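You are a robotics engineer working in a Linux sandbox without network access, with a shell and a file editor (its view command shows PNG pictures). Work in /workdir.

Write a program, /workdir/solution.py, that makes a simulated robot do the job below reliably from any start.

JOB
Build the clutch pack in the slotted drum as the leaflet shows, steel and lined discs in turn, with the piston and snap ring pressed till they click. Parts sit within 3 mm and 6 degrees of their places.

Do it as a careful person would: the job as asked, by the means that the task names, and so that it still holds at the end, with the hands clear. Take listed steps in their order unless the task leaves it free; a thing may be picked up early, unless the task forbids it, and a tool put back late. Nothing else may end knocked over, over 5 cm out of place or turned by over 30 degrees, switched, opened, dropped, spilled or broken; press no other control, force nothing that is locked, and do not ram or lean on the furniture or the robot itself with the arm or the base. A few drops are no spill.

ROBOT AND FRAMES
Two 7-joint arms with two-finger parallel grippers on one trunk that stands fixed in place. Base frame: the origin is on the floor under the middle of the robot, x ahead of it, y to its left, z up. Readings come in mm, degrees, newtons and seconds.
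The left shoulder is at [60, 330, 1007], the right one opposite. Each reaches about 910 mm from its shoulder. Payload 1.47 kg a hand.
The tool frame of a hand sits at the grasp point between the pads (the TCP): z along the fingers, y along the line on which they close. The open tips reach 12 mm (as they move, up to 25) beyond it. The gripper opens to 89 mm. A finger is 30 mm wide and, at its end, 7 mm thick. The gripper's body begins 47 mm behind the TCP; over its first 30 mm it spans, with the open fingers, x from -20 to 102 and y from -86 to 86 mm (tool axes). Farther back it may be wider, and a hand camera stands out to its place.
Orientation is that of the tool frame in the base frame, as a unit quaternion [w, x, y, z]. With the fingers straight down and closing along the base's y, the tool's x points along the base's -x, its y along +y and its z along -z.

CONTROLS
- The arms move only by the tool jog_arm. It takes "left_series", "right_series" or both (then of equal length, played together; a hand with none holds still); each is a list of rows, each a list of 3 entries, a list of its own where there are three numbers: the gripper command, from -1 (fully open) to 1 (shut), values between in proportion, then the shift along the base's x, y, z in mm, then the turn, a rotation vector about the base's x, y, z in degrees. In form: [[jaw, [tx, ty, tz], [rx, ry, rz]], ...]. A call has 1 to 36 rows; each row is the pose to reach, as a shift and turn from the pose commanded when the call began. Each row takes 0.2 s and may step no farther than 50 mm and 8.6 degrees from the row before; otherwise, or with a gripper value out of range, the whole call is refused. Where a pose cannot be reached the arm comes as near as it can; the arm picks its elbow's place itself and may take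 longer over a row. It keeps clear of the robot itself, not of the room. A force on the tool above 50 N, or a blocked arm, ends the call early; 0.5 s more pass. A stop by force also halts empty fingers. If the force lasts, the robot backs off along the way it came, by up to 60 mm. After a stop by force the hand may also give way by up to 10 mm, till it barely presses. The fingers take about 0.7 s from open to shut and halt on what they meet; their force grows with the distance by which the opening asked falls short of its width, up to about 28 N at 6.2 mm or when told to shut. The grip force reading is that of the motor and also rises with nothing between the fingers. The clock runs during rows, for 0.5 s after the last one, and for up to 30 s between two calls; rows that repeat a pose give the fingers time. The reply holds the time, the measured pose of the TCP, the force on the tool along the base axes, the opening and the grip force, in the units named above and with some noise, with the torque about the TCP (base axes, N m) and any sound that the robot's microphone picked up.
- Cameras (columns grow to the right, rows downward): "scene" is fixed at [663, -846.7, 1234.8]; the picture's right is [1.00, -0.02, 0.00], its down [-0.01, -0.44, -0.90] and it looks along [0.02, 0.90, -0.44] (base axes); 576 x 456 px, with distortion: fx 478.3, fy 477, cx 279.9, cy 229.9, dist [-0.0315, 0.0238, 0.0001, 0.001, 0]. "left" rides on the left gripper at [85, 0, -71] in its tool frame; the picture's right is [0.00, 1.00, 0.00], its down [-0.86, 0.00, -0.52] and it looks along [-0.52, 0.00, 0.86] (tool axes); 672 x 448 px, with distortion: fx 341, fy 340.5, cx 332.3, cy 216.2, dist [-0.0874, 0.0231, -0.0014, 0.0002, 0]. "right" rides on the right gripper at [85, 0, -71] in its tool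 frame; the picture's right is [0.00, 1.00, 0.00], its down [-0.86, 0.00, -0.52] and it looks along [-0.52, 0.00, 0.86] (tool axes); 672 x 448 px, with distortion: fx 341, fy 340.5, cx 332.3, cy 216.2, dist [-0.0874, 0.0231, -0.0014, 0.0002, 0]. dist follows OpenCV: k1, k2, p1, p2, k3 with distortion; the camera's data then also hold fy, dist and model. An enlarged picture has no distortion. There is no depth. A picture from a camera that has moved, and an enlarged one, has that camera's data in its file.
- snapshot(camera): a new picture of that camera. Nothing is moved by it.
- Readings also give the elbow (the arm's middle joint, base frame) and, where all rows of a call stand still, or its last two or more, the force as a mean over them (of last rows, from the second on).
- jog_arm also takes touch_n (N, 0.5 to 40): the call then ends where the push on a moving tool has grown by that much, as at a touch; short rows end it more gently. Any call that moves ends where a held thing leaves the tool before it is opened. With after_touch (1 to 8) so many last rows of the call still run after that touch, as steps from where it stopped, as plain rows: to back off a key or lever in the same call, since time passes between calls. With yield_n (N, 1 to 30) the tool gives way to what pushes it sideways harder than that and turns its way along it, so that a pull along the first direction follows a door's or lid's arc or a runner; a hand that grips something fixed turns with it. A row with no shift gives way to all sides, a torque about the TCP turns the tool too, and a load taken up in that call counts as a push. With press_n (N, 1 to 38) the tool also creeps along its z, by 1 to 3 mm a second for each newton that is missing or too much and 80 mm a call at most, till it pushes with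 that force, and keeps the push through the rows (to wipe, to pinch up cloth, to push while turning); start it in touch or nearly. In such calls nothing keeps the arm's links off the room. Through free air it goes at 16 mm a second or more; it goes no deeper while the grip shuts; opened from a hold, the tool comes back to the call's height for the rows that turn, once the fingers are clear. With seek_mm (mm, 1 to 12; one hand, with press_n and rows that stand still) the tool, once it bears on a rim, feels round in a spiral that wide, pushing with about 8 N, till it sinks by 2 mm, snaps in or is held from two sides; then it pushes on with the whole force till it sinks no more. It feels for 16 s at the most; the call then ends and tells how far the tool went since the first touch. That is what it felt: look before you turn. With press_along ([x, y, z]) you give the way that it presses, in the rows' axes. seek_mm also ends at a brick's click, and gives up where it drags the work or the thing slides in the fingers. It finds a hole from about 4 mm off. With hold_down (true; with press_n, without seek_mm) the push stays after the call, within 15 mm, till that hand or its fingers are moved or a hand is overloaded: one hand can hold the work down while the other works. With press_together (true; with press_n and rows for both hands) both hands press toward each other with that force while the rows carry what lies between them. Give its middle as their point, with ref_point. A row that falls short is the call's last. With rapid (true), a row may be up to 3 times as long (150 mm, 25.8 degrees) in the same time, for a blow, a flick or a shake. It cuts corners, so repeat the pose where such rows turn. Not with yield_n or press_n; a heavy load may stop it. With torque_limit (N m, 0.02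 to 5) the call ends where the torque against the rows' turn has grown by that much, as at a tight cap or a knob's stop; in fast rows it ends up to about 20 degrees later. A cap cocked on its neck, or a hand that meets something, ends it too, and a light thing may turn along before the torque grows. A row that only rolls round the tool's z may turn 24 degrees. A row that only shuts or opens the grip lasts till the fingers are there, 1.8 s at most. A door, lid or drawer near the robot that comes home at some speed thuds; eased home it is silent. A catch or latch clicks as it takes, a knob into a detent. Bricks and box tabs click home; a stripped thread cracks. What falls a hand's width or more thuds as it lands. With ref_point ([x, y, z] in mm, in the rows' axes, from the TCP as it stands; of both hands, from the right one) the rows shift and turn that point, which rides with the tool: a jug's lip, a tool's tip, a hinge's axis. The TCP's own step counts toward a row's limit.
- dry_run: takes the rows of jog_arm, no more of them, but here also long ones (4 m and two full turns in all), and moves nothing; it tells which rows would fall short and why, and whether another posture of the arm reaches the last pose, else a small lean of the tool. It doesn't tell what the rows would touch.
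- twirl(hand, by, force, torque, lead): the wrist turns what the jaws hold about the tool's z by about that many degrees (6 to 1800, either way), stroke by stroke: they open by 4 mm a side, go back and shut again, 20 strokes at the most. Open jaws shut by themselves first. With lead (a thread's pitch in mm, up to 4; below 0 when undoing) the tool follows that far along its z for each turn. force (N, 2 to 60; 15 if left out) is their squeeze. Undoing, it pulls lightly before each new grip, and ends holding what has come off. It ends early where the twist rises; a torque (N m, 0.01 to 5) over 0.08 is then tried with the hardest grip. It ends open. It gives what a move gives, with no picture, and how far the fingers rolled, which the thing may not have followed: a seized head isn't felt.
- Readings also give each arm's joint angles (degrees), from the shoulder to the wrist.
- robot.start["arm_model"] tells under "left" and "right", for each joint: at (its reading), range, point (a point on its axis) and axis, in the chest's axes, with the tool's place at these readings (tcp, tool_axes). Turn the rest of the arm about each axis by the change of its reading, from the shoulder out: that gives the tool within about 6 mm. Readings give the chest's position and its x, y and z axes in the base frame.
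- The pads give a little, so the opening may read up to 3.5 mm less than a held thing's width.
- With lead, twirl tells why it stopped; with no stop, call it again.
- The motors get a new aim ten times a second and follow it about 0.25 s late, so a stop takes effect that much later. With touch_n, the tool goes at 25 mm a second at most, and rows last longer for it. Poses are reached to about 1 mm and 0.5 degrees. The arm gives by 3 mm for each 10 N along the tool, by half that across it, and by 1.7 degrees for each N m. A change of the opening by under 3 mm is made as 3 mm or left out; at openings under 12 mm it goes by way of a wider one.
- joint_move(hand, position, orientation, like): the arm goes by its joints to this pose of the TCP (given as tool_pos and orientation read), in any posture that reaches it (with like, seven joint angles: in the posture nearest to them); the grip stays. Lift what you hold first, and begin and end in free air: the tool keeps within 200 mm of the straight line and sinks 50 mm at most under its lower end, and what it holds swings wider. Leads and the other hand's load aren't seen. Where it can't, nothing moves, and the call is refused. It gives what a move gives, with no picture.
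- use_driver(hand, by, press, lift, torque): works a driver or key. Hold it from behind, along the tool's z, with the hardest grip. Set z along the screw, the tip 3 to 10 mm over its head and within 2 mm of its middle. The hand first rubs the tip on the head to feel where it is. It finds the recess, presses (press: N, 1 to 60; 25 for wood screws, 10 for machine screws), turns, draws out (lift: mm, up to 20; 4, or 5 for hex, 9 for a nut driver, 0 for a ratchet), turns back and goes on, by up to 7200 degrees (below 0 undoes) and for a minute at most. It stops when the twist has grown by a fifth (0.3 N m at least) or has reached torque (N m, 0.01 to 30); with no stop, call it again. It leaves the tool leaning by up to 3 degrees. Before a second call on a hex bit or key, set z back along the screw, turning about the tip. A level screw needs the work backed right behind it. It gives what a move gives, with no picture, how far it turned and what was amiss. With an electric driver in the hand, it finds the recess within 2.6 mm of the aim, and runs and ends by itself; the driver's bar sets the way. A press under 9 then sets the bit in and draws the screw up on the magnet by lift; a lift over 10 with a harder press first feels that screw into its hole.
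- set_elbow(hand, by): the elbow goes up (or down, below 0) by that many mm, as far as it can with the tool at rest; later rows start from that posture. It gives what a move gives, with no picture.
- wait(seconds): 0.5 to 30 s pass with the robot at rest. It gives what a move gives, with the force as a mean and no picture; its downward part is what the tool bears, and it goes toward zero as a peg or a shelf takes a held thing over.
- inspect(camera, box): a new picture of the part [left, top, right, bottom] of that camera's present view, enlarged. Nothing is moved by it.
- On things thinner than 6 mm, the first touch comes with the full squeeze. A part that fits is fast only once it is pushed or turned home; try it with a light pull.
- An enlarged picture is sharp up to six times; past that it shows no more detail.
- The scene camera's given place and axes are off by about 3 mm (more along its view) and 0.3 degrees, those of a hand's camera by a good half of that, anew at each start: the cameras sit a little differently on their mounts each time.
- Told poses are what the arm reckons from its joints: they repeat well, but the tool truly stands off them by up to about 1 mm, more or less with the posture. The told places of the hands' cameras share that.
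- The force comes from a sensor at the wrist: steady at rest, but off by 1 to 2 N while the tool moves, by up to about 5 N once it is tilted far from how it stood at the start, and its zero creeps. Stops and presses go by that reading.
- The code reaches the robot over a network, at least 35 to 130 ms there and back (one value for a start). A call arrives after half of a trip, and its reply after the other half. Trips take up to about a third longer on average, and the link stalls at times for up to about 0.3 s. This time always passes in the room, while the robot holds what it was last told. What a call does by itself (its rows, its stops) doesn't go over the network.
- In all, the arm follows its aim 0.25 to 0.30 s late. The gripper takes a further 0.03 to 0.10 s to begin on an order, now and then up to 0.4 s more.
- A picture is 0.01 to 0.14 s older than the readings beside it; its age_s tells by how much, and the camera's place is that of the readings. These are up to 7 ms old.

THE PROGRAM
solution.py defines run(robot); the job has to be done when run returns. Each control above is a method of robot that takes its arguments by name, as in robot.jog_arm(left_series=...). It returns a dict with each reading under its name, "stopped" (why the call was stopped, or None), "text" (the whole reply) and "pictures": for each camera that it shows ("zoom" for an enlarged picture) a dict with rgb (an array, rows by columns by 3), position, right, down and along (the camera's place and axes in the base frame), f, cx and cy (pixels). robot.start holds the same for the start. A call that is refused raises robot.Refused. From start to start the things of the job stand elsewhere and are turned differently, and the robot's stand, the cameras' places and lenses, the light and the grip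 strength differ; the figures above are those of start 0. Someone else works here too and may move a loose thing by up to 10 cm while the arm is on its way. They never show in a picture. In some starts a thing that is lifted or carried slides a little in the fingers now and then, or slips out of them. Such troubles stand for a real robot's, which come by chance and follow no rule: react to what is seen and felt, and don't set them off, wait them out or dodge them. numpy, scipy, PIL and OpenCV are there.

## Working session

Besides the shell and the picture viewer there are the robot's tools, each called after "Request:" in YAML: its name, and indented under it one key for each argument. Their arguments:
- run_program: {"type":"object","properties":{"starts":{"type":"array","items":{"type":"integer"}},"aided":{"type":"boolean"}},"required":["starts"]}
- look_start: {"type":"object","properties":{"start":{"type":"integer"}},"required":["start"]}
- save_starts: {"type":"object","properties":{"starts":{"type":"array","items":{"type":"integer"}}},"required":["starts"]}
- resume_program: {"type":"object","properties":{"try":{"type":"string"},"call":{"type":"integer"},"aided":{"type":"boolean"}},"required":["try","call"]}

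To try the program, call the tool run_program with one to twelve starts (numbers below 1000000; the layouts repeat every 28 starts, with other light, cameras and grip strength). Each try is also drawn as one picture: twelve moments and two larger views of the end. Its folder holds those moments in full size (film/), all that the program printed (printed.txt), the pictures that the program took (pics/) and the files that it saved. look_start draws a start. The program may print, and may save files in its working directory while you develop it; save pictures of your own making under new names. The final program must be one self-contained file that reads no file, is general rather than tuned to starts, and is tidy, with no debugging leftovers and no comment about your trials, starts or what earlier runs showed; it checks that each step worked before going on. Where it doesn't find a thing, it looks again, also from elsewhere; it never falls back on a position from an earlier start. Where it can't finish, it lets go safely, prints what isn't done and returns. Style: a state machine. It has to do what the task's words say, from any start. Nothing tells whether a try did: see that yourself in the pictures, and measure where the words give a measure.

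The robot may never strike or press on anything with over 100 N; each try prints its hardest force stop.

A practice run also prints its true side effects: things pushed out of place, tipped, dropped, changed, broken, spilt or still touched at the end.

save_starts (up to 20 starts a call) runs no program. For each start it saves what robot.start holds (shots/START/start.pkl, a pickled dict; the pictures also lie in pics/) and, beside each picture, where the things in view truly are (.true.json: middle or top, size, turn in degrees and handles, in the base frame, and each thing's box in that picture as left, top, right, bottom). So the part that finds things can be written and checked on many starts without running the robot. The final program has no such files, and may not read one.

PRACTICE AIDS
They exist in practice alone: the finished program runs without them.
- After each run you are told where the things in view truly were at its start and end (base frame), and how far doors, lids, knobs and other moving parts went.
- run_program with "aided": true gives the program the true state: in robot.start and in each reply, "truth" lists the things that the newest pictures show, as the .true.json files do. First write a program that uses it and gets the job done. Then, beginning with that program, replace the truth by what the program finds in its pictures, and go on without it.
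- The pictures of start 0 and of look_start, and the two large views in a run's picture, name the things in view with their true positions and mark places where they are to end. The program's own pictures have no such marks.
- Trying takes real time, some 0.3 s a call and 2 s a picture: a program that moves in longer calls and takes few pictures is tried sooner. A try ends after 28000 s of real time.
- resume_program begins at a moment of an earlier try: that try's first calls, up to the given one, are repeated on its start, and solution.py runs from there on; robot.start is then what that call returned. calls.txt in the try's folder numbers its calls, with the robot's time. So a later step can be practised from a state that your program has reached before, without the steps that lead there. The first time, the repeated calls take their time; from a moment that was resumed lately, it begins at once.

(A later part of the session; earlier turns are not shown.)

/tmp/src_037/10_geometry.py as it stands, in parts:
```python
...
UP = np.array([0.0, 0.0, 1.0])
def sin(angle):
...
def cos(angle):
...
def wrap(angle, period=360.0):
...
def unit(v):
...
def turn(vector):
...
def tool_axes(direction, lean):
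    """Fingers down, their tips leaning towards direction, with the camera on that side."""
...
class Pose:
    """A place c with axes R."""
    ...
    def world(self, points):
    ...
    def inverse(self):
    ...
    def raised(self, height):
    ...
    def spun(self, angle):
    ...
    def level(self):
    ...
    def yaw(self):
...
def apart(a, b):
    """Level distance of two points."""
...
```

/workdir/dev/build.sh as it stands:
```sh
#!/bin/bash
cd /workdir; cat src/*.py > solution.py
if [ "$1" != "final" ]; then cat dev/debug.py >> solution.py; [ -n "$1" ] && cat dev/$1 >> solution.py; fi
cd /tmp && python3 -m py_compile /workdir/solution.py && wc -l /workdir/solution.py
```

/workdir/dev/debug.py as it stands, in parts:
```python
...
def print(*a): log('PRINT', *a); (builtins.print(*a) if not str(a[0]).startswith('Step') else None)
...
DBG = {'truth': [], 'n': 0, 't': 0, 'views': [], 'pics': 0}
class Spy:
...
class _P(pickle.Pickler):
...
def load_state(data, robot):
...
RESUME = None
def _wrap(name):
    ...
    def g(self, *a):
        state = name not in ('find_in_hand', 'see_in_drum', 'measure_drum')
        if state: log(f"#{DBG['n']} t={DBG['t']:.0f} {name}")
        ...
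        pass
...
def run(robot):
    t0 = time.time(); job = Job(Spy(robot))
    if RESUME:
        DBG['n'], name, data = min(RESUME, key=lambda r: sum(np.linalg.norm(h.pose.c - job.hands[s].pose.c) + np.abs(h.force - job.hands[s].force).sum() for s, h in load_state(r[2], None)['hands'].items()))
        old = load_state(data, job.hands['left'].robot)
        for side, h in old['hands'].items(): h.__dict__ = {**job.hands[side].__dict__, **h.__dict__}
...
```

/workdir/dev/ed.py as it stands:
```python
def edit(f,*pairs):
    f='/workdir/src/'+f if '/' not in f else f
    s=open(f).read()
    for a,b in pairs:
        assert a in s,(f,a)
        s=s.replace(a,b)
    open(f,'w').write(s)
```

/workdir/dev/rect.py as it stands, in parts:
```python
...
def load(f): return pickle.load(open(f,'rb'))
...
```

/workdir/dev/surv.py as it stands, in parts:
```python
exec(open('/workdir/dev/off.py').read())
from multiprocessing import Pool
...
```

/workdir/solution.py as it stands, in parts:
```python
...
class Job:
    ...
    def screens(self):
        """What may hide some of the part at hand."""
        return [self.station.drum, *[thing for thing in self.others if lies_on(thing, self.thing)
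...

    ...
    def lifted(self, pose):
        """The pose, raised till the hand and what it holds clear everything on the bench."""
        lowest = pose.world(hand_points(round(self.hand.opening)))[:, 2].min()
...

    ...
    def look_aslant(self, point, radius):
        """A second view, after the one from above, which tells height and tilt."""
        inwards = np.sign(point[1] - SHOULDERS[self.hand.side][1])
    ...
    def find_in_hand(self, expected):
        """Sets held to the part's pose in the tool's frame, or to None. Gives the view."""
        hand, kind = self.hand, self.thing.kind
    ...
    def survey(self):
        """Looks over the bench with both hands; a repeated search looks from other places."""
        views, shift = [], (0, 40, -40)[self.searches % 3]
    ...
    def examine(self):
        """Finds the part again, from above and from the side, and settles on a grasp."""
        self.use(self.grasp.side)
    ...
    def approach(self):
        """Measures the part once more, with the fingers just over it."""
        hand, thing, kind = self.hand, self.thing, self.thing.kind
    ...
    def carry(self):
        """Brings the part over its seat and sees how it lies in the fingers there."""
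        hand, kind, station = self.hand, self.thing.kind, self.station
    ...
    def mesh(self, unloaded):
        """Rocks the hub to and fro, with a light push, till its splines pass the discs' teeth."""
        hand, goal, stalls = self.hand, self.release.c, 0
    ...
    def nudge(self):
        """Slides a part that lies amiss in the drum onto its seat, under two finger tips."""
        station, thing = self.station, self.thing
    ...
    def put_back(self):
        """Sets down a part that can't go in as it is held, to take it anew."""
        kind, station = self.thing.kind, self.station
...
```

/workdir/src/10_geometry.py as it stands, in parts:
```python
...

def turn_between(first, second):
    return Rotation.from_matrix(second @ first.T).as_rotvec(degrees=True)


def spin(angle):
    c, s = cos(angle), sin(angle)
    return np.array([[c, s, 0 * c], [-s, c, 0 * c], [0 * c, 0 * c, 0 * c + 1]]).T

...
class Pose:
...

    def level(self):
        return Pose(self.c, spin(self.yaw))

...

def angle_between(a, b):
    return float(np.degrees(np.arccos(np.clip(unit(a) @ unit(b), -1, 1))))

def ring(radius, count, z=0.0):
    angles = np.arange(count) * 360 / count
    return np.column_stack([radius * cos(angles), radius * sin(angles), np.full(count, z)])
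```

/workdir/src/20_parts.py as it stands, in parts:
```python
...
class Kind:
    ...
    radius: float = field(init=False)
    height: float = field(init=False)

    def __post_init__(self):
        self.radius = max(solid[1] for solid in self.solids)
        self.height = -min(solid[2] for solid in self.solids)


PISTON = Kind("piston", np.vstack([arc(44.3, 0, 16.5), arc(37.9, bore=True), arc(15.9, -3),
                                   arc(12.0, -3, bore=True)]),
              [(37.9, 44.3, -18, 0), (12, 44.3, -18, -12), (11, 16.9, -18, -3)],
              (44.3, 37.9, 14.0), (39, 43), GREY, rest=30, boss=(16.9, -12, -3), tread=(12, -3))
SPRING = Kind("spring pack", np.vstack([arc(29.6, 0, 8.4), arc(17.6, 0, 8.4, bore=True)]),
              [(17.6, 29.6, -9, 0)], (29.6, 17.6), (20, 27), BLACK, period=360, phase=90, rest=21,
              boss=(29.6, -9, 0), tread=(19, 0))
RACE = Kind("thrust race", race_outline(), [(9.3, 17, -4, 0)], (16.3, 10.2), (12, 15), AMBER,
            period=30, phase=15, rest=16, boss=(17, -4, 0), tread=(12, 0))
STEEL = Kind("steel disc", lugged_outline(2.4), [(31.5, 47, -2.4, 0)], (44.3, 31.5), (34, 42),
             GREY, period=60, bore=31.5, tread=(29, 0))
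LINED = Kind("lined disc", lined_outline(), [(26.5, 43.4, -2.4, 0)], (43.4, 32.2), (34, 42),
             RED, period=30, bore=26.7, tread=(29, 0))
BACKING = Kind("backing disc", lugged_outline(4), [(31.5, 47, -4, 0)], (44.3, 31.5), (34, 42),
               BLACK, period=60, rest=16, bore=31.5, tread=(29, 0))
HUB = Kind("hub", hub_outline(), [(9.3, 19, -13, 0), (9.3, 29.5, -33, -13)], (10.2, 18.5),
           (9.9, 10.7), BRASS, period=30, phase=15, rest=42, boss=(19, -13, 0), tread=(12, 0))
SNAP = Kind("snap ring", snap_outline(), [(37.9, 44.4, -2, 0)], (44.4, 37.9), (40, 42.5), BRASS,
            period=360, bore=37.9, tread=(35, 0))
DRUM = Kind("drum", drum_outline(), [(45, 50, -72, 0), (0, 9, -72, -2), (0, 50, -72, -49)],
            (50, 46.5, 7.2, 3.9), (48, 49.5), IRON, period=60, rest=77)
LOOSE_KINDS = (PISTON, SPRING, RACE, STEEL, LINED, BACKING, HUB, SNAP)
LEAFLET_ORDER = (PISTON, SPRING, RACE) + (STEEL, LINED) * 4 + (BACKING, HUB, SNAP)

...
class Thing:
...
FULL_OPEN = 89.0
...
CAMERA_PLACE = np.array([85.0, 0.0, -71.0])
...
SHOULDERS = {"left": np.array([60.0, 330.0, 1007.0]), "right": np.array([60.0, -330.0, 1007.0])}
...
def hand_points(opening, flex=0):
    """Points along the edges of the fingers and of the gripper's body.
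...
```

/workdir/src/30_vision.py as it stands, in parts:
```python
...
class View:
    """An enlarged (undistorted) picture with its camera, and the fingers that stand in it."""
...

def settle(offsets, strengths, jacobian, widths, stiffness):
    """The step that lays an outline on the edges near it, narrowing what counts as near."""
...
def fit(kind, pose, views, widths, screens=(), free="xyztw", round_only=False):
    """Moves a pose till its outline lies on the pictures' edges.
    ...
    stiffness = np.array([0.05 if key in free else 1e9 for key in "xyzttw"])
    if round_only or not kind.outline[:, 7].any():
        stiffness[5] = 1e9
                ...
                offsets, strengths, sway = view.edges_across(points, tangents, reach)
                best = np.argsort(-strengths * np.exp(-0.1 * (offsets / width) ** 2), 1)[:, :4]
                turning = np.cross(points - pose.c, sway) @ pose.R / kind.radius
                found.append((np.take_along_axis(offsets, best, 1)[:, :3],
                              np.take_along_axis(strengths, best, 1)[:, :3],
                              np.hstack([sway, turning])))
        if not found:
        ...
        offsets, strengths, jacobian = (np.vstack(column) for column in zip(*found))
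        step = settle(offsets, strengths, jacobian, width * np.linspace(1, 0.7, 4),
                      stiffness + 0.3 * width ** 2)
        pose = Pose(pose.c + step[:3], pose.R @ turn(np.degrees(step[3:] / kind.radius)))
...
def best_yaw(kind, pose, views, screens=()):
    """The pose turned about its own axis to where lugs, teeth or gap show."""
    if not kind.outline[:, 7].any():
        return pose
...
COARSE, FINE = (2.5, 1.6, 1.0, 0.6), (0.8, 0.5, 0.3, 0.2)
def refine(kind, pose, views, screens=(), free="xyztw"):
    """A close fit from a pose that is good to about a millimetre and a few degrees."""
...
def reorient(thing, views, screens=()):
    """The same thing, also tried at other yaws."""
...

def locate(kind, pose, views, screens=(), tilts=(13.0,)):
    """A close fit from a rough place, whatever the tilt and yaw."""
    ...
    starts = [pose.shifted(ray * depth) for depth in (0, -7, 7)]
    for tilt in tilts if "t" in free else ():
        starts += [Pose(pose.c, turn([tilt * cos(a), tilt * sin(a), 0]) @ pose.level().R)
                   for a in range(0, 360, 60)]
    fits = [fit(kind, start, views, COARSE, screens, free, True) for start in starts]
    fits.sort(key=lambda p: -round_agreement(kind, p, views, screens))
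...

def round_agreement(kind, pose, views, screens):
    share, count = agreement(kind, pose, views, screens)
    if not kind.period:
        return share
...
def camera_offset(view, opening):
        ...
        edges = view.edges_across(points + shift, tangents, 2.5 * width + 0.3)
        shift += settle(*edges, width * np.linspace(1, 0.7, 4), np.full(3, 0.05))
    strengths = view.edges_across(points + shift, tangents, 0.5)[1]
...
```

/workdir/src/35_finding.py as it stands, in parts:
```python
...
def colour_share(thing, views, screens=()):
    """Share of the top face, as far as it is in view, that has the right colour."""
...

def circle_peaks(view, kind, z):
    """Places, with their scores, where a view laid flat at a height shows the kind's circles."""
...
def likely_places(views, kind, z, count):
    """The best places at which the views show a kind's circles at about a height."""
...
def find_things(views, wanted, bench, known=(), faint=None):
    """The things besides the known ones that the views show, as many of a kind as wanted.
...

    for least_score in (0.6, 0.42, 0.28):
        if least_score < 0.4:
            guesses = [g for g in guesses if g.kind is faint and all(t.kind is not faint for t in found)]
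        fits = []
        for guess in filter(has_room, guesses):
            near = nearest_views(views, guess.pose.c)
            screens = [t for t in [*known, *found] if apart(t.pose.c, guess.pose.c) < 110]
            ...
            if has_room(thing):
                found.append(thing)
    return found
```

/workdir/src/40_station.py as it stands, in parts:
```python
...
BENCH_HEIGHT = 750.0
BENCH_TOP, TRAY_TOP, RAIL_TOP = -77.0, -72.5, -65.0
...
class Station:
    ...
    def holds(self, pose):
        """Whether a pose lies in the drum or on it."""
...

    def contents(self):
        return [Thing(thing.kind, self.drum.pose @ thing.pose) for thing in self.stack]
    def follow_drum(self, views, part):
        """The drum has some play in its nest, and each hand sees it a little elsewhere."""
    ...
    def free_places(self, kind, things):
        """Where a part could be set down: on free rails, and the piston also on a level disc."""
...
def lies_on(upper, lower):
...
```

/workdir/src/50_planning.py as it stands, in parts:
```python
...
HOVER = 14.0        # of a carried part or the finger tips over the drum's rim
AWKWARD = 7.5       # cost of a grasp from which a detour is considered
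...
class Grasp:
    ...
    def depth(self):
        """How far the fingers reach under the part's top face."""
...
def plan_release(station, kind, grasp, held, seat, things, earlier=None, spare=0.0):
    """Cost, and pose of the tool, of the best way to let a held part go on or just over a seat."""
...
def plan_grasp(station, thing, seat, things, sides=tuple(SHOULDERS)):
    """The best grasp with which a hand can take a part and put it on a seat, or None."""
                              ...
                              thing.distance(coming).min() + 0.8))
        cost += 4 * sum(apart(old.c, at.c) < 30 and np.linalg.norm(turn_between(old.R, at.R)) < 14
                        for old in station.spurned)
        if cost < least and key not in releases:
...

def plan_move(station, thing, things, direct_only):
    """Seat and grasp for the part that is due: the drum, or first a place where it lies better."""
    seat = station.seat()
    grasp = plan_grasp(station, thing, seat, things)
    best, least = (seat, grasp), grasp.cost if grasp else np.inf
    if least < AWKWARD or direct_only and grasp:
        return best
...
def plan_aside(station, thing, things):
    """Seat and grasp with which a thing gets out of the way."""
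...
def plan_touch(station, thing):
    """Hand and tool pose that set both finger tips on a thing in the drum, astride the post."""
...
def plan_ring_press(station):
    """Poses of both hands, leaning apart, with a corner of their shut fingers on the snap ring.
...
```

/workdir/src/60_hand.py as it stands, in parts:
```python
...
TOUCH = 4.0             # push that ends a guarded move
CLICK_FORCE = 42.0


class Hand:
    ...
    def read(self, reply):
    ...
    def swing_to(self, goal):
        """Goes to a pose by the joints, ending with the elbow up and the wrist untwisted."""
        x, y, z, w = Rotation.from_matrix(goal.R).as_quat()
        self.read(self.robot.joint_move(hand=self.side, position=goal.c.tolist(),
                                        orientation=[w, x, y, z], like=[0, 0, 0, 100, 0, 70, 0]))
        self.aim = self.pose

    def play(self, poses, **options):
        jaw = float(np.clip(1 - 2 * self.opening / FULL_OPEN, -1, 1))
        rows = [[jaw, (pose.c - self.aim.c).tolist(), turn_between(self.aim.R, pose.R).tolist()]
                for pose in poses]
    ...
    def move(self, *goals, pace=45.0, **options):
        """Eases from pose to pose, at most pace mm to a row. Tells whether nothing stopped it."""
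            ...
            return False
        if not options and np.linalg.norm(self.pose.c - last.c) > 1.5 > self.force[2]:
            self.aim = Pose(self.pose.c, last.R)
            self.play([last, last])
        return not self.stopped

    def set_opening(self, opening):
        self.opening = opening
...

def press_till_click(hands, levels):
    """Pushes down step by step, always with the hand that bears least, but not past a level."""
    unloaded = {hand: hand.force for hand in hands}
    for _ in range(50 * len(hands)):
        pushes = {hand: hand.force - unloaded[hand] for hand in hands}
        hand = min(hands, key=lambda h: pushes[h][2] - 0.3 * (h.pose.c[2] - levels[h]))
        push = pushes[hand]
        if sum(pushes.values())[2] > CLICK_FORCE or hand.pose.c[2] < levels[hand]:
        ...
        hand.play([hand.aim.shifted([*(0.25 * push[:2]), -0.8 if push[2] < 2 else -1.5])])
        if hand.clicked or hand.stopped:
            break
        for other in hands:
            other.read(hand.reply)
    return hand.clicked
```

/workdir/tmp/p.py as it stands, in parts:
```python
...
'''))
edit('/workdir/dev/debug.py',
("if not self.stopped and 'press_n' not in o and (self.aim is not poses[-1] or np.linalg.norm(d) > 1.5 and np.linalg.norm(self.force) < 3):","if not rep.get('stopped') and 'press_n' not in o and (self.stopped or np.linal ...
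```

```bash
cd /workdir; awk 'length>100{print FILENAME":"FNR": "length": "$0}' src/*.py; python3 -m pyflakes --version; python3 -m pylint --version 2>/dev/null| head -1; python3 dev/scores.py 041 | tail -12
```

```text
src/35_finding.py:85: 105:             guesses = [g for g in guesses if g.kind is faint and all(t.kind is not faint for t in found)]
src/60_hand.py:13: 102:         self.lens = robot.start["pictures"].get(side) or robot.snapshot(camera=side)["pictures"][side]
src/60_hand.py:23: 102:         self.pose = Pose(reply[self.side + "_tool_pos"], Rotation.from_quat([x, y, z, w]).as_matrix())
src/60_hand.py:42: 104:         self.stopped |= np.linalg.norm(self.pose.c - poses[-1].c) > 4 + 1.5 * np.linalg.norm(self.force)
src/70_job.py:56: 102:         if np.linalg.norm(turn_between(self.hand.aim.R, goal.R)) < 5 > apart(self.hand.aim.c, goal.c):
src/70_job.py:170: 101:             return self.nudge if not self.grasp or lies_low and self.tries % 3 == 2 else self.examine
src/70_job.py:173: 106:         for self.thing in sorted(set(wanted) & set(free), key=lambda t: apart(t.pose.c, station.frame.c)):
src/70_job.py:174: 101:             self.seat, self.grasp = plan_move(station, self.thing, self.others, self.moved[self.due])
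src/70_job.py:280: 102:         if hand.pose.c[2] - release.c[2] > (MESHED if kind in (PISTON, HUB) else max(entry - 3.5, 2)):
src/70_job.py:318: 101:         if thing.score > 0.6 and self.sits_well(thing) and colour_share(thing, views, screens) > 0.4:
src/70_job.py:385: 106:         self.station.stack.append(Thing(self.due, self.station.drum.pose.inverse() @ self.station.seat()))
exam pist 0.46/0.67 spri 0.53/0.68 thru 0.47/0.51 stee 0.49/0.65 line 0.57/0.69 back 0.57/0.71 hub 0.49/0.55 snap 0.64/0.75
held pist 0.67/0.76 spri 0.63/0.71 thru 0.57/0.69 stee 0.62/0.76 line 0.80/0.89 back 0.68/0.78 hub 0.57/0.72 snap 0.71/0.78
seen pist 0.66/0.73 spri 0.67/0.73 thru 0.65/0.72 stee 0.63/0.77 line 0.73/0.85 back 0.68/0.74 hub 0.63/0.69 snap 0.66/0.80
python3.13: No module named pyflakes
```

```bash
cd /workdir; cat dev/scores.py; python3 dev/scores.py 043
```

```text
import glob,re,sys,numpy as np
D={}
for f in sum([glob.glob(f'/workdir/runs/{r}_*/log.txt') for r in sys.argv[1:]],[]):
    for l in open(f):
        m=re.match(r'    (\w+).* s([\d.]+) .*lean (\d+) depth (\d+)',l)
        if m: k=m[1]; D.setdefault(('exam',k),[]).append(float(m[2]))
        m=re.match(r'    held .*\] s([\d.]+)',l)
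        if m: D.setdefault(('held',k),[]).append(float(m[1]))
        m=re.match(r'    seen (\w+).* s([\d.]+) \[',l)
        if m: D.setdefault(('seen',m[1]),[]).append(float(m[2]))
for w in ('exam','held','seen'): print(w,*[f'{k[:4]} {min(v):.2f}/{np.median(v):.2f}' for (a,k),v in D.items() if a==w])
exam pist 0.61/0.67 spri 0.64/0.72 thru 0.69/0.78 stee 0.54/0.66 line 0.67/0.84 back 0.68/0.74 hub 0.52/0.67 snap 0.72/0.74
held pist 0.70/0.77 spri 0.67/0.72 thru 0.66/0.72 stee 0.65/0.75 line 0.81/0.88 back 0.73/0.79 hub 0.67/0.70 snap 0.75/0.77
seen pist 0.66/0.71 spri 0.64/0.72 thru 0.67/0.74 stee 0.69/0.78 line 0.71/0.86 back 0.70/0.72 hub 0.68/0.69 snap 0.78/0.81
```

```bash
cd /workdir; cp -r src /tmp/src_045; cat > src/70_job.py <<'E'
# ---------------------------------------------------------------------------------------------
# The job, as a state machine: each state is a method that gives the next one. A part goes
# through choose, examine, approach, take, carry, lower, let_go, check, (press) and step_done;
# a state whose check fails leads back to survey or choose, or on to put_back, nudge or recover.
# ---------------------------------------------------------------------------------------------
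MOST_TRIES = 14         # for one step of the leaflet
MOST_SEARCHES = 5
GOOD_FIT, FAIR_FIT = 0.45, 0.35
NEARLY_HOME = 2.6       # a piston or hub that stands less high than this slides in by itself


class Job:
    def __init__(self, robot):
        self.robot = robot
        self.hands = {side: Hand(robot, side) for side in SHOULDERS}
        self.hand = None            # the one at work; the other is parked
        self.station = None
        self.loose = []             # the parts that aren't in yet, as last seen
        self.thing = None           # the part at hand
        self.seat = None            # where it is to go, in the drum or on a tray
        self.grasp = None
        self.held = None            # its pose in the tool's frame, while it is in the fingers
        self.release = None         # the tool's pose for letting it go
        self.tries = self.searches = 0
        self.moved = Counter()      # kinds that were set aside in this step

    def run(self):
        state = self.prepare
        while state is not None:
            try:
                state = state()
            except self.robot.Refused as refusal:
                print(f"The robot refused: {refusal}")
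                if state == self.give_up:
                    self.held = None
                state = None if state == self.finish else self.give_up

    # -- Helpers ------------------------------------------------------------------------------
    @property
    def due(self):
        return LEAFLET_ORDER[len(self.station.stack)]

    @property
    def others(self):
        return [thing for thing in self.loose if thing is not self.thing]

    @property
    def screens(self):
        """What may hide some of the part at hand."""
        return [self.station.drum, *[thing for thing in self.others if lies_on(thing, self.thing)
                                     or thing.kind in (PISTON, HUB)]]

    def lifted(self, pose):
        """The pose, raised till the hand and what it holds clear everything on the bench."""
        rim = self.station.frame.c[2] if self.station else BENCH_HEIGHT + DRUM.rest
        lowest = pose.world(hand_points(round(self.hand.opening)))[:, 2].min()
        if self.held is not None:
            lowest = min(lowest, Thing(self.thing.kind, pose @ self.held).lowest())
        return pose.raised(max(rim + HOVER - lowest, 0))

    def travel(self, goal):
        aim, pace = self.hand.aim, 45 if self.held is None else 28
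        if turn_size(aim, goal) < 5 and apart(aim.c, goal.c) < 5:
            return self.hand.move(goal, pace=pace)
        return self.hand.move(self.lifted(aim), self.lifted(goal), goal, pace=pace)

    def use(self, side):
        if self.hand is not None and (self.hand.side != side or self.hand.twisted):
            self.park()
        self.hand = self.hands[side]
        if self.station is not None:
            self.station.drum.pose = self.hand.drum

    def park(self):
        self.travel(self.hand.home)
        if self.hand.twisted:
            self.hand.swing_to(self.hand.home)
        self.hand = None

    def look_from_above(self, point, radius):
        self.hand.opening = FULL_OPEN
        self.travel(self.hand.pose_to_see(point, 200))
        return self.hand.look(point, radius)

    def look_aslant(self, point, radius):
        """A second view, after the one from above, which tells height and tilt."""
        inwards = np.sign(point[1] - SHOULDERS[self.hand.side][1])
        self.hand.move(self.hand.aim @ Pose([-15, 100 * inwards, -7]))
        return self.hand.look(point, radius)

    def measure_drum(self, drum, views):
        """Sets up the station from each hand's close views of the drum. Tells whether it did."""
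        for side in self.hands:
            self.use(side)
            close = [self.look_from_above(drum.pose.c, 66)]
            self.travel(self.hand.pose_to_see(drum.pose.c, 140, lean=10))
            close.append(self.hand.look(drum.pose.c, 62))
            drum = locate(DRUM, drum.pose, close)
            if drum.score < GOOD_FIT:
                return False
            drum.pose = drum.pose.spun(-60 * round((drum.pose.yaw + 90) / 60))  # x to the right
            self.hand.drum = drum.pose
            self.park()
        middle = np.mean([hand.drum.c for hand in self.hands.values()], 0)
        self.station = Station(Pose(middle, drum.pose.R), views)
        return True

    def find_in_hand(self, expected):
        """Sets held to the part's pose in the tool's frame, or to None. Gives the view."""
        hand, kind = self.hand, self.thing.kind
        expected = hand.pose @ expected
        view = hand.look(expected.c - 10 * UP, 62, self.grasp.meeting + 2)
        thing = refine(kind, expected, [view])
        for tilt in (0, -8, 8):
            start = Pose(expected.c, turn(tilt * hand.pose.R[:, 1]) @ expected.R)
            other = refine(kind, fit(kind, start, [view], COARSE), [view])
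            thing = other if other.score > thing.score + 0.03 else thing
        thing = reorient(thing, [view])
        there = thing.score > GOOD_FIT and np.linalg.norm(thing.pose.c - expected.c) < 12
        self.held = hand.pose.inverse() @ thing.pose if there else None
        return view

    def find_in_drum(self):
        """The due part as it lies in the drum or on it, or None."""
        hand, kind, station = self.hand, self.due, self.station
        seat = station.seat()
        hand.set_opening(FULL_OPEN)
        views = [hand.look(seat.c, 58), self.look_from_above(seat.c, 60)]
        hand.drum = station.follow_drum(views, Thing(kind, seat))
        seat = station.seat()
        screens = [station.drum, *[thing for thing in station.contents() if thing.kind is HUB]]
        thing = refine(kind, fit(kind, seat, views, COARSE[1:], screens), views, screens)
        thing = reorient(thing, views, screens)
        if convincing(thing, views, screens, 0.6) and station.seats(thing):
            return thing

        views = [hand.look(seat.c, kind.radius + 40), self.look_aslant(seat.c, kind.radius + 40)]
        starts = [seat.raised(rise) for rise in (0, 15, 30)]
        for z in (seat.c[2] + 5, station.frame.c[2] + kind.height):
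            starts += filter(station.holds, likely_places(views, kind, z, 2))
        things = [refine(kind, thing.pose, views, screens)]
        things += [locate(kind, start, views, screens) for start in starts]
        return max((thing for thing in things if convincing(thing, views, screens, FAIR_FIT)),
                   key=lambda thing: thing.score, default=None)

    def mesh(self, unloaded):
        """Rocks the hub to and fro, with a light push, till its splines pass the discs' teeth."""
        hand, goal, stalls = self.hand, self.release.c, 0
        while hand.pose.c[2] > goal[2] + NEARLY_HOME and stalls < 10:
            axis, height = Pose(hand.aim.world(self.held.c)), hand.pose.c[2]
            angles = min(3.5 + stalls, 8) * sin(np.arange(45, 721, 45))
            hand.play([axis.spun(angle) @ axis.inverse() @ hand.aim for angle in angles])
            hand.sink(goal, 2.5, 5.0, unloaded)
            stalls = 0 if hand.pose.c[2] < height - 1 else stalls + 1

    # -- States -------------------------------------------------------------------------------
    def prepare(self):
        for hand in self.hands.values():
            hand.swing_to(hand.home)
            hand.set_opening(FULL_OPEN)
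            for shift in (50, -50, -100):
                if hand.calibrate():
                    break
                hand.move(hand.home.shifted([shift, 0, 30]))
        return self.survey

    def survey(self):
        """Looks over the bench with both hands; a repeated search looks from other places."""
        views, shift, axes = [], (0, 40, -40)[self.searches % 3], tool_axes(0, 30)
        for side in sorted(self.hands, key=lambda side: self.hands[side] is not self.hand):
            self.use(side)
            hand = self.hand
            hand.opening = FULL_OPEN
            for y in np.sign(SHOULDERS[side][1]) * (np.array([70, 240, 410, 580]) + shift / 2):
                self.travel(Pose([650 + shift, y, 1180] - axes @ CAMERA_PLACE, axes))
                picture = hand.picture([110, 0, 562, 330])
                views.append(View(picture, hand.pose, hand.width, hand.offset))
            self.park()
        self.searches += 1
        if self.station is None:
            drums = find_things(views, {DRUM: 1}, BENCH_HEIGHT)
            if not drums or not self.measure_drum(drums[0], views):
                return self.survey if self.searches < MOST_SEARCHES else self.give_up
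        station = self.station
        wanted = Counter(LEAFLET_ORDER[len(station.stack):])
        found = find_things(views, wanted, station.frame.c[2] + BENCH_TOP, [station.drum],
                            self.due if self.searches > 1 else None)
        self.loose = [thing for thing in found if not station.holds(thing.pose)]
        for thing in self.loose:
            station.settle(thing)
        return self.choose

    def choose(self):
        """Picks the next part of the leaflet, or else a thing that is in its way."""
        station = self.station
        if len(station.stack) == len(LEAFLET_ORDER):
            return self.finish
        self.tries += 1
        if self.tries > MOST_TRIES:
            return self.give_up
        wanted = sorted((thing for thing in self.loose if thing.kind is self.due),
                        key=lambda thing: apart(thing.pose.c, station.frame.c))
        if wanted and station.holds(wanted[0].pose):
            self.thing = wanted[0]
            self.seat, self.grasp = plan_move(station, self.thing, self.others, detour=False)
            lies_low = self.thing.pose.c[2] < station.seat().c[2] + 8
            if self.grasp is None or lies_low and self.tries % 3 == 2:
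                return self.nudge
            return self.examine

        free = [thing for thing in self.loose
                if not any(lies_on(other, thing) for other in self.loose if other is not thing)]
        for thing in (thing for thing in wanted if thing in free):
            self.thing = thing
            self.seat, self.grasp = plan_move(station, thing, self.others,
                                              detour=not self.moved[thing.kind])
            if self.grasp:
                return self.examine
        if not wanted and not self.searches:
            return self.survey
        for thing in sorted(free, key=lambda thing: -thing.pose.c[2]):
            near = any(apart(thing.pose.c, other.pose.c) < 90 for other in wanted)
            may_hide = not wanted and thing.kind in (PISTON, HUB)
            if (near or may_hide) and self.moved[thing.kind] < 1 + near:
                self.thing = thing
                self.seat, self.grasp = plan_aside(station, thing, self.others)
                if self.grasp:
                    return self.examine
        self.thing = None
        if not wanted and self.searches == 3:
            return self.recover
        return self.survey if self.searches < MOST_SEARCHES else self.give_up

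    def examine(self):
        """Finds the part again, from above and from the side, and settles on a grasp."""
        self.use(self.grasp.side)
        station, thing, radius = self.station, self.thing, self.thing.kind.radius + 22
        views = [self.look_from_above(thing.pose.c, radius), self.look_aslant(thing.pose.c, radius)]
        seen = locate(thing.kind, thing.pose, views, self.screens)
        if not convincing(seen, views, self.screens, 0.42):
            return self.recover if station.holds(thing.pose) else self.survey
        shifted = np.linalg.norm(seen.pose.c - thing.pose.c) > 4
        thing.pose, thing.score = seen.pose, seen.score
        if not station.holds(thing.pose):
            station.settle(thing)
        if shifted and not station.holds(self.seat):        # a detour may not be needed now
            return self.choose
        bearable = max(AWKWARD, self.grasp.cost + 2)
        self.grasp = plan_grasp(station, thing, self.seat, self.others, [self.hand.side])
        return self.approach if self.grasp and self.grasp.cost < bearable else self.choose

    def approach(self):
        """Measures the part once more, with the fingers just over it."""
        hand, thing, kind = self.hand, self.thing, self.thing.kind
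        hand.opening = self.grasp.coming
        self.travel(thing.pose.shifted(32 * thing.pose.R[:, 2]) @ self.grasp.tool)
        views = [hand.look(thing.pose.c, kind.radius + 10)]
        pose = fit(kind, thing.pose, views, COARSE[1:], self.screens, "xy")
        seen = refine(kind, pose, views, self.screens, "xyzw")
        if seen.score < FAIR_FIT or np.linalg.norm(seen.pose.c - thing.pose.c) > 5:
            return self.choose
        ray = unit(seen.pose.c - views[0].eye)      # one view tells the way to it, not how far
        thing.pose = seen.pose.shifted(ray * ((thing.pose.c - seen.pose.c) @ ray))
        return self.take

    def take(self):
        """Grips the part, lifts it a little and sees whether it has come along."""
        hand, thing, grasp = self.hand, self.thing, self.grasp
        at, out = thing.pose @ grasp.tool, thing.pose.R[:, 2]
        hand.opening = grasp.coming
        hand.move(at.shifted(18 * out))
        hand.feel(at.shifted(min(grasp.depth() - 3.5, 0) * out))
        short = (hand.pose.c - at.c) @ out
        if hand.stopped and short > 0:
            hand.move(hand.aim.shifted(0.8 * out))
        if short < 2:
            hand.set_opening(grasp.holding)
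            gripped = hand.pose.inverse() @ thing.pose
            if hand.move(hand.aim.shifted(10 * out), hand.aim.raised(28), pace=10):
                self.find_in_hand(gripped)
            if self.held is not None and (grasp.tool @ self.held).tilt < 9:
                return self.carry
            hand.feel(at.shifted(out))
            hand.set_opening(grasp.coming)
            self.held = None
        hand.move(hand.aim.shifted(25 * out))
        self.station.spurned.append(at)
        return self.choose

    def carry(self):
        """Brings the part over its seat and sees how it lies in the fingers there."""
        hand, kind, station = self.hand, self.thing.kind, self.station
        self.release = None
        for looks in range(4):
            if station.holds(self.seat):
                self.seat = station.seat()
            _, self.release = plan_release(station, kind, self.grasp, self.held, self.seat,
                                           self.others, self.release)
            if self.release is None:
                return self.put_back
            over = self.lifted(self.release)
            if looks and turn_size(hand.aim, over) < 8:
                return self.lower
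            self.travel(over)
            view = self.find_in_hand(self.held)
            if self.held is None:
                return self.recover
            if station.holds(self.seat):
                hand.drum = station.follow_drum([view], Thing(kind, hand.pose @ self.held))
        return self.put_back

    def lower(self):
        """Feels the part down to its seat, and lifts it out again if it sticks on the way."""
        hand, kind, release = self.hand, self.thing.kind, self.release
        hand.move(self.lifted(release), pace=10)
        if not self.station.holds(self.seat):
            hand.feel(release)
            return self.let_go
        entry = max(self.station.drum.pose.c[2] + 1 - Thing(kind, release @ self.held).lowest(), 0)
        hand.feel(release.raised(entry))
        unloaded, most = hand.force, 5.0 if kind is HUB else 2.5
        if hand.sink(release.raised(max(entry - 8, 0)).c, 0.8, most, unloaded):
            hand.sink(release.c, 2.0, most, unloaded)
        if kind is HUB:
            self.mesh(unloaded)
        may_fall = NEARLY_HOME if kind in (PISTON, HUB) else max(entry - 3.5, 2)
        if hand.pose.c[2] - release.c[2] <= may_fall:
            return self.let_go
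        self.tries += 1
        hand.move(self.lifted(hand.aim), pace=10)
        return self.carry if self.tries % 4 else self.put_back

    def let_go(self):
        hand = self.hand
        hand.set_opening(self.grasp.leaving)
        self.held = None
        hand.move(self.lifted(hand.aim), pace=12)
        if self.station.holds(self.seat):
            return self.check
        self.thing.pose, self.searches = self.seat, 0
        self.moved[self.thing.kind] += 1
        return self.choose

    def check(self):
        """Sees whether the due part lies on its seat."""
        thing = self.find_in_drum()
        self.loose = self.others
        if thing is None:
            return self.survey
        if not self.station.seats(thing):
            self.loose.append(thing)
            return self.choose
        return self.press if thing.kind in (PISTON, SNAP) else self.step_done

    def press(self):
        """Presses the piston or the snap ring till it clicks."""
        station, levels = self.station, {}
        planned_for = station.drum.pose
        poses = (plan_touch(station, Thing(PISTON, station.seat())) if self.due is PISTON
                 else plan_ring_press(station))
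        if self.hand.side not in poses:
            self.park()
        for side in sorted(poses, key=lambda side: self.hands[side] is not self.hand):
            self.hand = hand = self.hands[side]
            at = hand.drum @ planned_for.inverse() @ poses[side]
            hand.opening = 2 * PISTON.tread[0] if self.due is PISTON else 0
            self.travel(self.lifted(at))
            hand.feel(at.raised(4))
            levels[hand] = at.c[2] - 4.5
        clicked = press_till_click(levels)
        for hand in levels:
            hand.move(hand.pose.raised(3), pace=4)
        for hand in levels:
            self.hand = hand
            self.park()
        if clicked:
            return self.step_done
        self.tries += 1
        return self.recover if self.tries <= MOST_TRIES else self.give_up

    def step_done(self):
        station = self.station
        print(f"Step {len(station.stack) + 1}: the {self.due.name} is in.")
        station.stack.append(Thing(self.due, station.drum.pose.inverse() @ station.seat()))
        station.spurned, self.moved = [], Counter()
        self.tries = self.searches = 0
        return self.choose

    def nudge(self):
        """Slides a part that lies amiss in the drum onto its seat, under two finger tips."""
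        station, thing, kind = self.station, self.thing, self.thing.kind
        off = station.seat().inverse() @ thing.pose
        angle = np.clip(-wrap(off.yaw, kind.period), -15, 15) if kind.keyed else 0
        slide = Pose([*station.seat().c[:2], thing.pose.c[2]], spin(angle)) @ Pose(-thing.pose.c)
        for side, at in plan_touch(station, Thing(kind, thing.pose.level())).items():
            self.use(side)
            hand = self.hand
            hand.opening = 2 * kind.tread[0]
            self.travel(self.lifted(at))
            hand.feel(at.raised(-2), touch=3)
            slid = (slide @ hand.aim).raised(-2)
            hand.move(slid, slid.raised(-min(off.c[2], 3)), pace=1, touch_n=6)
            hand.move(self.lifted(hand.aim), pace=12)
        return self.recover

    def put_back(self):
        """Sets down a part that can't go in as it is held, to take it anew."""
        station, thing = self.station, self.thing
        station.spurned.append(thing.pose @ self.grasp.tool)
        self.seat, self.release = thing.pose, thing.pose @ self.grasp.tool
        places = sorted(station.free_places(thing.kind, self.others),
                        key=lambda place: apart(place.c, thing.pose.c))
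        for place in places if station.holds(thing.pose) else [*places, thing.pose]:
            _, release = plan_release(station, thing.kind, self.grasp, self.held, place,
                                      self.others)
            if release is not None:
                self.seat, self.release = place, release
                break
        self.travel(self.lifted(self.release))
        self.hand.feel(self.release)
        return self.let_go

    def recover(self):
        """Goes to see whether a part that has got away lies in the drum."""
        self.seat = self.station.seat()
        nearer = min(SHOULDERS, key=lambda side: apart(SHOULDERS[side], self.seat.c))
        self.use(self.hand.side if self.hand else nearer)
        self.travel(self.hand.pose_to_see(self.seat.c, 160))
        return self.check

    def give_up(self):
        """Sets down what is held, straight below the hand."""
        if self.held is not None:
            self.hand.feel(self.hand.aim.raised(-100))
            self.hand.set_opening(self.grasp.leaving)
            self.held = None
        return self.finish

    def finish(self):
        missing = LEAFLET_ORDER[len(self.station.stack) if self.station else 0:]
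        print(f"Not done: {', '.join(kind.name for kind in missing)}." if missing
              else "The clutch pack is built.")
        if self.hand is not None:
            self.park()


def run(robot):
    Job(robot).run()
E
cat > /tmp/e.py <<'E'
import sys; sys.path.insert(0,'/workdir/dev')
from ed import edit
edit('10_geometry.py',
('''def angle_between(a, b):''','''def turn_size(first, second):
    """Angle of the turn from one pose to another."""
    return float(np.linalg.norm(turn_between(first.R, second.R)))


def angle_between(a, b):'''),
('''def spin(angle):
''','''def spin(angle):
    """The turn, or an array of turns, about z."""
'''),
('''def turn_between(first, second):
''','''def turn_between(first, second):
    """Rotation vector that takes one set of axes to another."""
'''),
('''def ring(radius, count, z=0.0):
''','''def ring(radius, count, z=0.0):
    """Points on a circle about z."""
'''),
('''    def level(self):
        return Pose(self.c, spin(self.yaw))''','''    def level(self):
        return Pose(self.c, spin(self.yaw))'''))
edit('20_parts.py',
('''    height: float = field(init=False)
''','''    height: float = field(init=False)
    keyed: bool = field(init=False)     # whether its outline tells its yaw
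'''),
('''        self.height = -min(solid[2] for solid in self.solids)
''','''        self.height = -min(solid[2] for solid in self.solids)
        self.keyed = bool(self.outline[:, 7].any())
'''),
('''LOOSE_KINDS = (PISTON, SPRING, RACE, STEEL, LINED, BACKING, HUB, SNAP)
''',''))
edit('30_vision.py',
('if round_only or not kind.outline[:, 7].any():','if round_only or not kind.keyed:'),
('    if not kind.outline[:, 7].any():','    if not kind.keyed:'),
('''(offsets / width) ** 2), 1)[:, :4]''','''(offsets / width) ** 2), 1)[:, :3]'''),
('''                found.append((np.take_along_axis(offsets, best, 1)[:, :3],
                              np.take_along_axis(strengths, best, 1)[:, :3],
                              np.hstack([sway, turning])))''','''                found.append((np.take_along_axis(offsets, best, 1),
                              np.take_along_axis(strengths, best, 1), np.hstack([sway, turning])))'''),
('''def locate(kind, pose, views, screens=(), tilts=(13.0,)):''','''def locate(kind, pose, views, screens=()):'''),
('''    for tilt in tilts if "t" in free else ():
        starts += [Pose(pose.c, turn([tilt * cos(a), tilt * sin(a), 0]) @ pose.level().R)
                   for a in range(0, 360, 60)]
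''','''    if "t" in free:
        starts += [Pose(pose.c, turn(tilt) @ pose.level().R) for tilt in ring(13, 6)]
'''),
('''def round_agreement(kind, pose, views, screens):
''','''def round_agreement(kind, pose, views, screens):
    """Share of the outline that lies on edges, without the parts that depend on the yaw."""
'''),
('''def settle(offsets''','''def best_step(offsets'''),
('''        step = settle(offsets, strengths, jacobian, width * np.linspace(1, 0.7, 4),
                      stiffness + 0.3 * width ** 2)''','''        step = best_step(offsets, strengths, jacobian, width * np.linspace(1, 0.7, 4),
                         stiffness + 0.3 * width ** 2)'''),
('shift += settle(*edges','shift += best_step(*edges'))
edit('35_finding.py',
('''def circle_peaks(''','''def convincing(thing, views, screens, least_score):
    return thing.score > least_score and colour_share(thing, views, screens) > 0.4


def circle_peaks('''),
('''    for least_score in (0.6, 0.42, 0.28):
        if least_score < 0.4:
            guesses = [g for g in guesses if g.kind is faint and all(t.kind is not faint for t in found)]
        fits = []
        for guess in filter(has_room, guesses):
''','''    def take_those_that_fit(candidates, least_score):
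        fits = []
        for guess in filter(has_room, candidates):
'''),
('''                found.append(thing)
    return found
''','''                found.append(thing)

    take_those_that_fit(guesses, 0.6)
    take_those_that_fit(guesses, 0.42)
    if all(thing.kind is not faint for thing in found):
        take_those_that_fit([guess for guess in guesses if guess.kind is faint], 0.28)
    return found
'''))
edit('40_station.py',
('''    def contents(self):''','''    def seats(self, thing):
        """Whether the next part lies on its seat."""
        off = self.seat().inverse() @ thing.pose
        turned = thing.kind.keyed and abs(wrap(off.yaw, thing.kind.period)) > 4
        highest = 6.0 if thing.kind in (PISTON, SNAP) else 2.2     # these still have to click
        return np.hypot(*off.c[:2]) < 2.6 and off.c[2] < highest and off.tilt < 4.5 and not turned

    def contents(self):'''))
edit('50_planning.py',
('''        cost += 4 * sum(apart(old.c, at.c) < 30 and np.linalg.norm(turn_between(old.R, at.R)) < 14
                        for old in station.spurned)''','''        cost += 4 * sum(apart(old.c, at.c) < 30 and turn_size(old, at) < 14
                        for old in station.spurned)'''),
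('def plan_move(station, thing, things, direct_only):','def plan_move(station, thing, things, detour):'),
('''    """Seat and grasp for the part that is due: the drum, or first a place where it lies better."""''',
'''    """Seat and grasp for the part that is due: the drum, or first a place where it lies better.

    Without detour, such a place is chosen only if there is no grasp at all for the drum.
    """'''),
('if least < AWKWARD or direct_only and grasp:','if least < AWKWARD or grasp and not detour:'))
edit('60_hand.py',
('''        self.lens = robot.start["pictures"].get(side) or robot.snapshot(camera=side)["pictures"][side]
''','''        self.lens = robot.snapshot(camera=side)["pictures"][side]
'''),
('''        self.pose = Pose(reply[self.side + "_tool_pos"], Rotation.from_quat([x, y, z, w]).as_matrix())
''','''        axes = Rotation.from_quat([x, y, z, w]).as_matrix()
        self.pose = Pose(reply[self.side + "_tool_pos"], axes)
'''),
('''        self.read(self.robot.joint_move(hand=self.side, position=goal.c.tolist(),
                                        orientation=[w, x, y, z], like=[0, 0, 0, 100, 0, 70, 0]))
        self.aim = self.pose
''','''        try:
            self.read(self.robot.joint_move(hand=self.side, position=goal.c.tolist(),
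                                            orientation=[w, x, y, z], like=EASY_POSTURE))
            self.aim = self.pose
        except self.robot.Refused:
            self.move(goal)
'''),
('''CLICK_FORCE = 42.0
''','''CLICK_FORCE = 42.0      # the most that both hands together push with
EASY_POSTURE = [0, 0, 0, 100, 0, 70, 0]
'''),
('''    def play(self, poses, **options):
''','''    def play(self, poses, **options):
        """One call with a row for each pose. Tells whether it got there."""
'''),
('''        self.stopped |= np.linalg.norm(self.pose.c - poses[-1].c) > 4 + 1.5 * np.linalg.norm(self.force)
''','''        give = 4 + 1.5 * np.linalg.norm(self.force)
        self.stopped |= np.linalg.norm(self.pose.c - poses[-1].c) > give
'''),
('''        if not options and np.linalg.norm(self.pose.c - last.c) > 1.5 > self.force[2]:
            self.aim = Pose(self.pose.c, last.R)
''','''        if not options and np.linalg.norm(self.pose.c - last.c) > 1.5 and self.force[2] < 1.5:
            self.aim = Pose(self.pose.c, last.R)        # make up for what the arm fell short
'''),
('''    def set_opening(self, opening):''','''    def feel(self, goal, touch=TOUCH):
        """Goes slowly to a pose, or till it touches something."""
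        return self.move(goal, pace=6, touch_n=touch)

    def set_opening(self, opening):'''),
('''def press_till_click(hands, levels):
    """Pushes down step by step, always with the hand that bears least, but not past a level."""
    unloaded = {hand: hand.force for hand in hands}
    for _ in range(50 * len(hands)):
        pushes = {hand: hand.force - unloaded[hand] for hand in hands}
        hand = min(hands, key=lambda h: pushes[h][2] - 0.3 * (h.pose.c[2] - levels[h]))
''','''def press_till_click(levels):
    """Pushes down step by step, always with the hand that bears least, but not past its level.

    Tells whether there was a click.
    """
    unloaded = {hand: hand.force for hand in levels}
    for _ in range(50 * len(levels)):
        pushes = {hand: hand.force - unloaded[hand] for hand in levels}
        hand = min(levels, key=lambda h: pushes[h][2] - 0.3 * (h.pose.c[2] - levels[h]))
'''),
('''        if hand.clicked or hand.stopped:
            break
        for other in hands:
            other.read(hand.reply)
    return hand.clicked
''','''        if hand.clicked or hand.stopped:
            return hand.clicked
        for other in levels:
            other.read(hand.reply)
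    return False
'''))
edit('/workdir/dev/debug.py',('see_in_drum','find_in_drum'))
E
python3 /tmp/e.py; bash dev/build.sh final; awk 'length>100{print FILENAME":"FNR": "length": "$0}' src/*.py
python3 - <<'E'
import ast,re
s=open('/workdir/solution.py').read()
t=ast.parse(s)
names=set()
for n in ast.walk(t):
    if isinstance(n,(ast.FunctionDef,ast.ClassDef)): names.add(n.name)
    if isinstance(n,ast.Name) and isinstance(n.ctx,ast.Store): names.add(n.id)
    if isinstance(n,ast.arg): names.add(n.arg)
    if isinstance(n,ast.Attribute) and isinstance(n.ctx,ast.Store): names.add(n.attr)
print([n for n in names if len(re.findall(r'\b'+n+r'\b',s))<2])
E
python3 - <<'E'
import pickle
d=pickle.load(open(sorted(__import__('glob').glob('/workdir/shots/*/start.pkl'))[0],'rb')); print(d['pictures'].keys(), d['pictures']['left'].keys())
E
```

```text
1614 /workdir/solution.py
['__post_init__', '__matmul__']
dict_keys(['scene', 'right', 'left']) dict_keys(['position', 'right', 'down', 'along', 'f', 'cx', 'cy', 'fy', 'dist', 'model', 'age_s', 'rgb'])
```

```bash
cd /workdir; cat > /tmp/e.py <<'E'
import sys; sys.path.insert(0,'/workdir/dev')
from ed import edit
edit('60_hand.py',('robot.snapshot(camera=side)["pictures"][side]','robot.start["pictures"][side]'))
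edit('70_job.py',('''                if state == self.give_up:
                    self.held = None
                state = None if state == self.finish else self.give_up
''','''                state = {self.give_up: self.finish, self.finish: None}.get(state, self.give_up)
'''))
edit('/workdir/dev/debug.py',('''    t0 = time.time(); job = Job(Spy(robot))
''','''    t0 = time.time(); spy = Spy(robot)
    if RESUME: spy.start = {**spy.start, 'pictures': {s: robot.snapshot(camera=s)['pictures'][s] for s in SHOULDERS}}
    job = Job(spy)
'''),("        old = load_state(","        DBG['n'] += 2; old = load_state("),
("state = name not in ('find_in_hand', 'find_in_drum', 'measure_drum')","state = name not in ('find_in_hand', 'find_in_drum', 'measure_drum')"))
E
python3 /tmp/e.py; bash dev/build.sh
```

```text
1728 /workdir/solution.py
```

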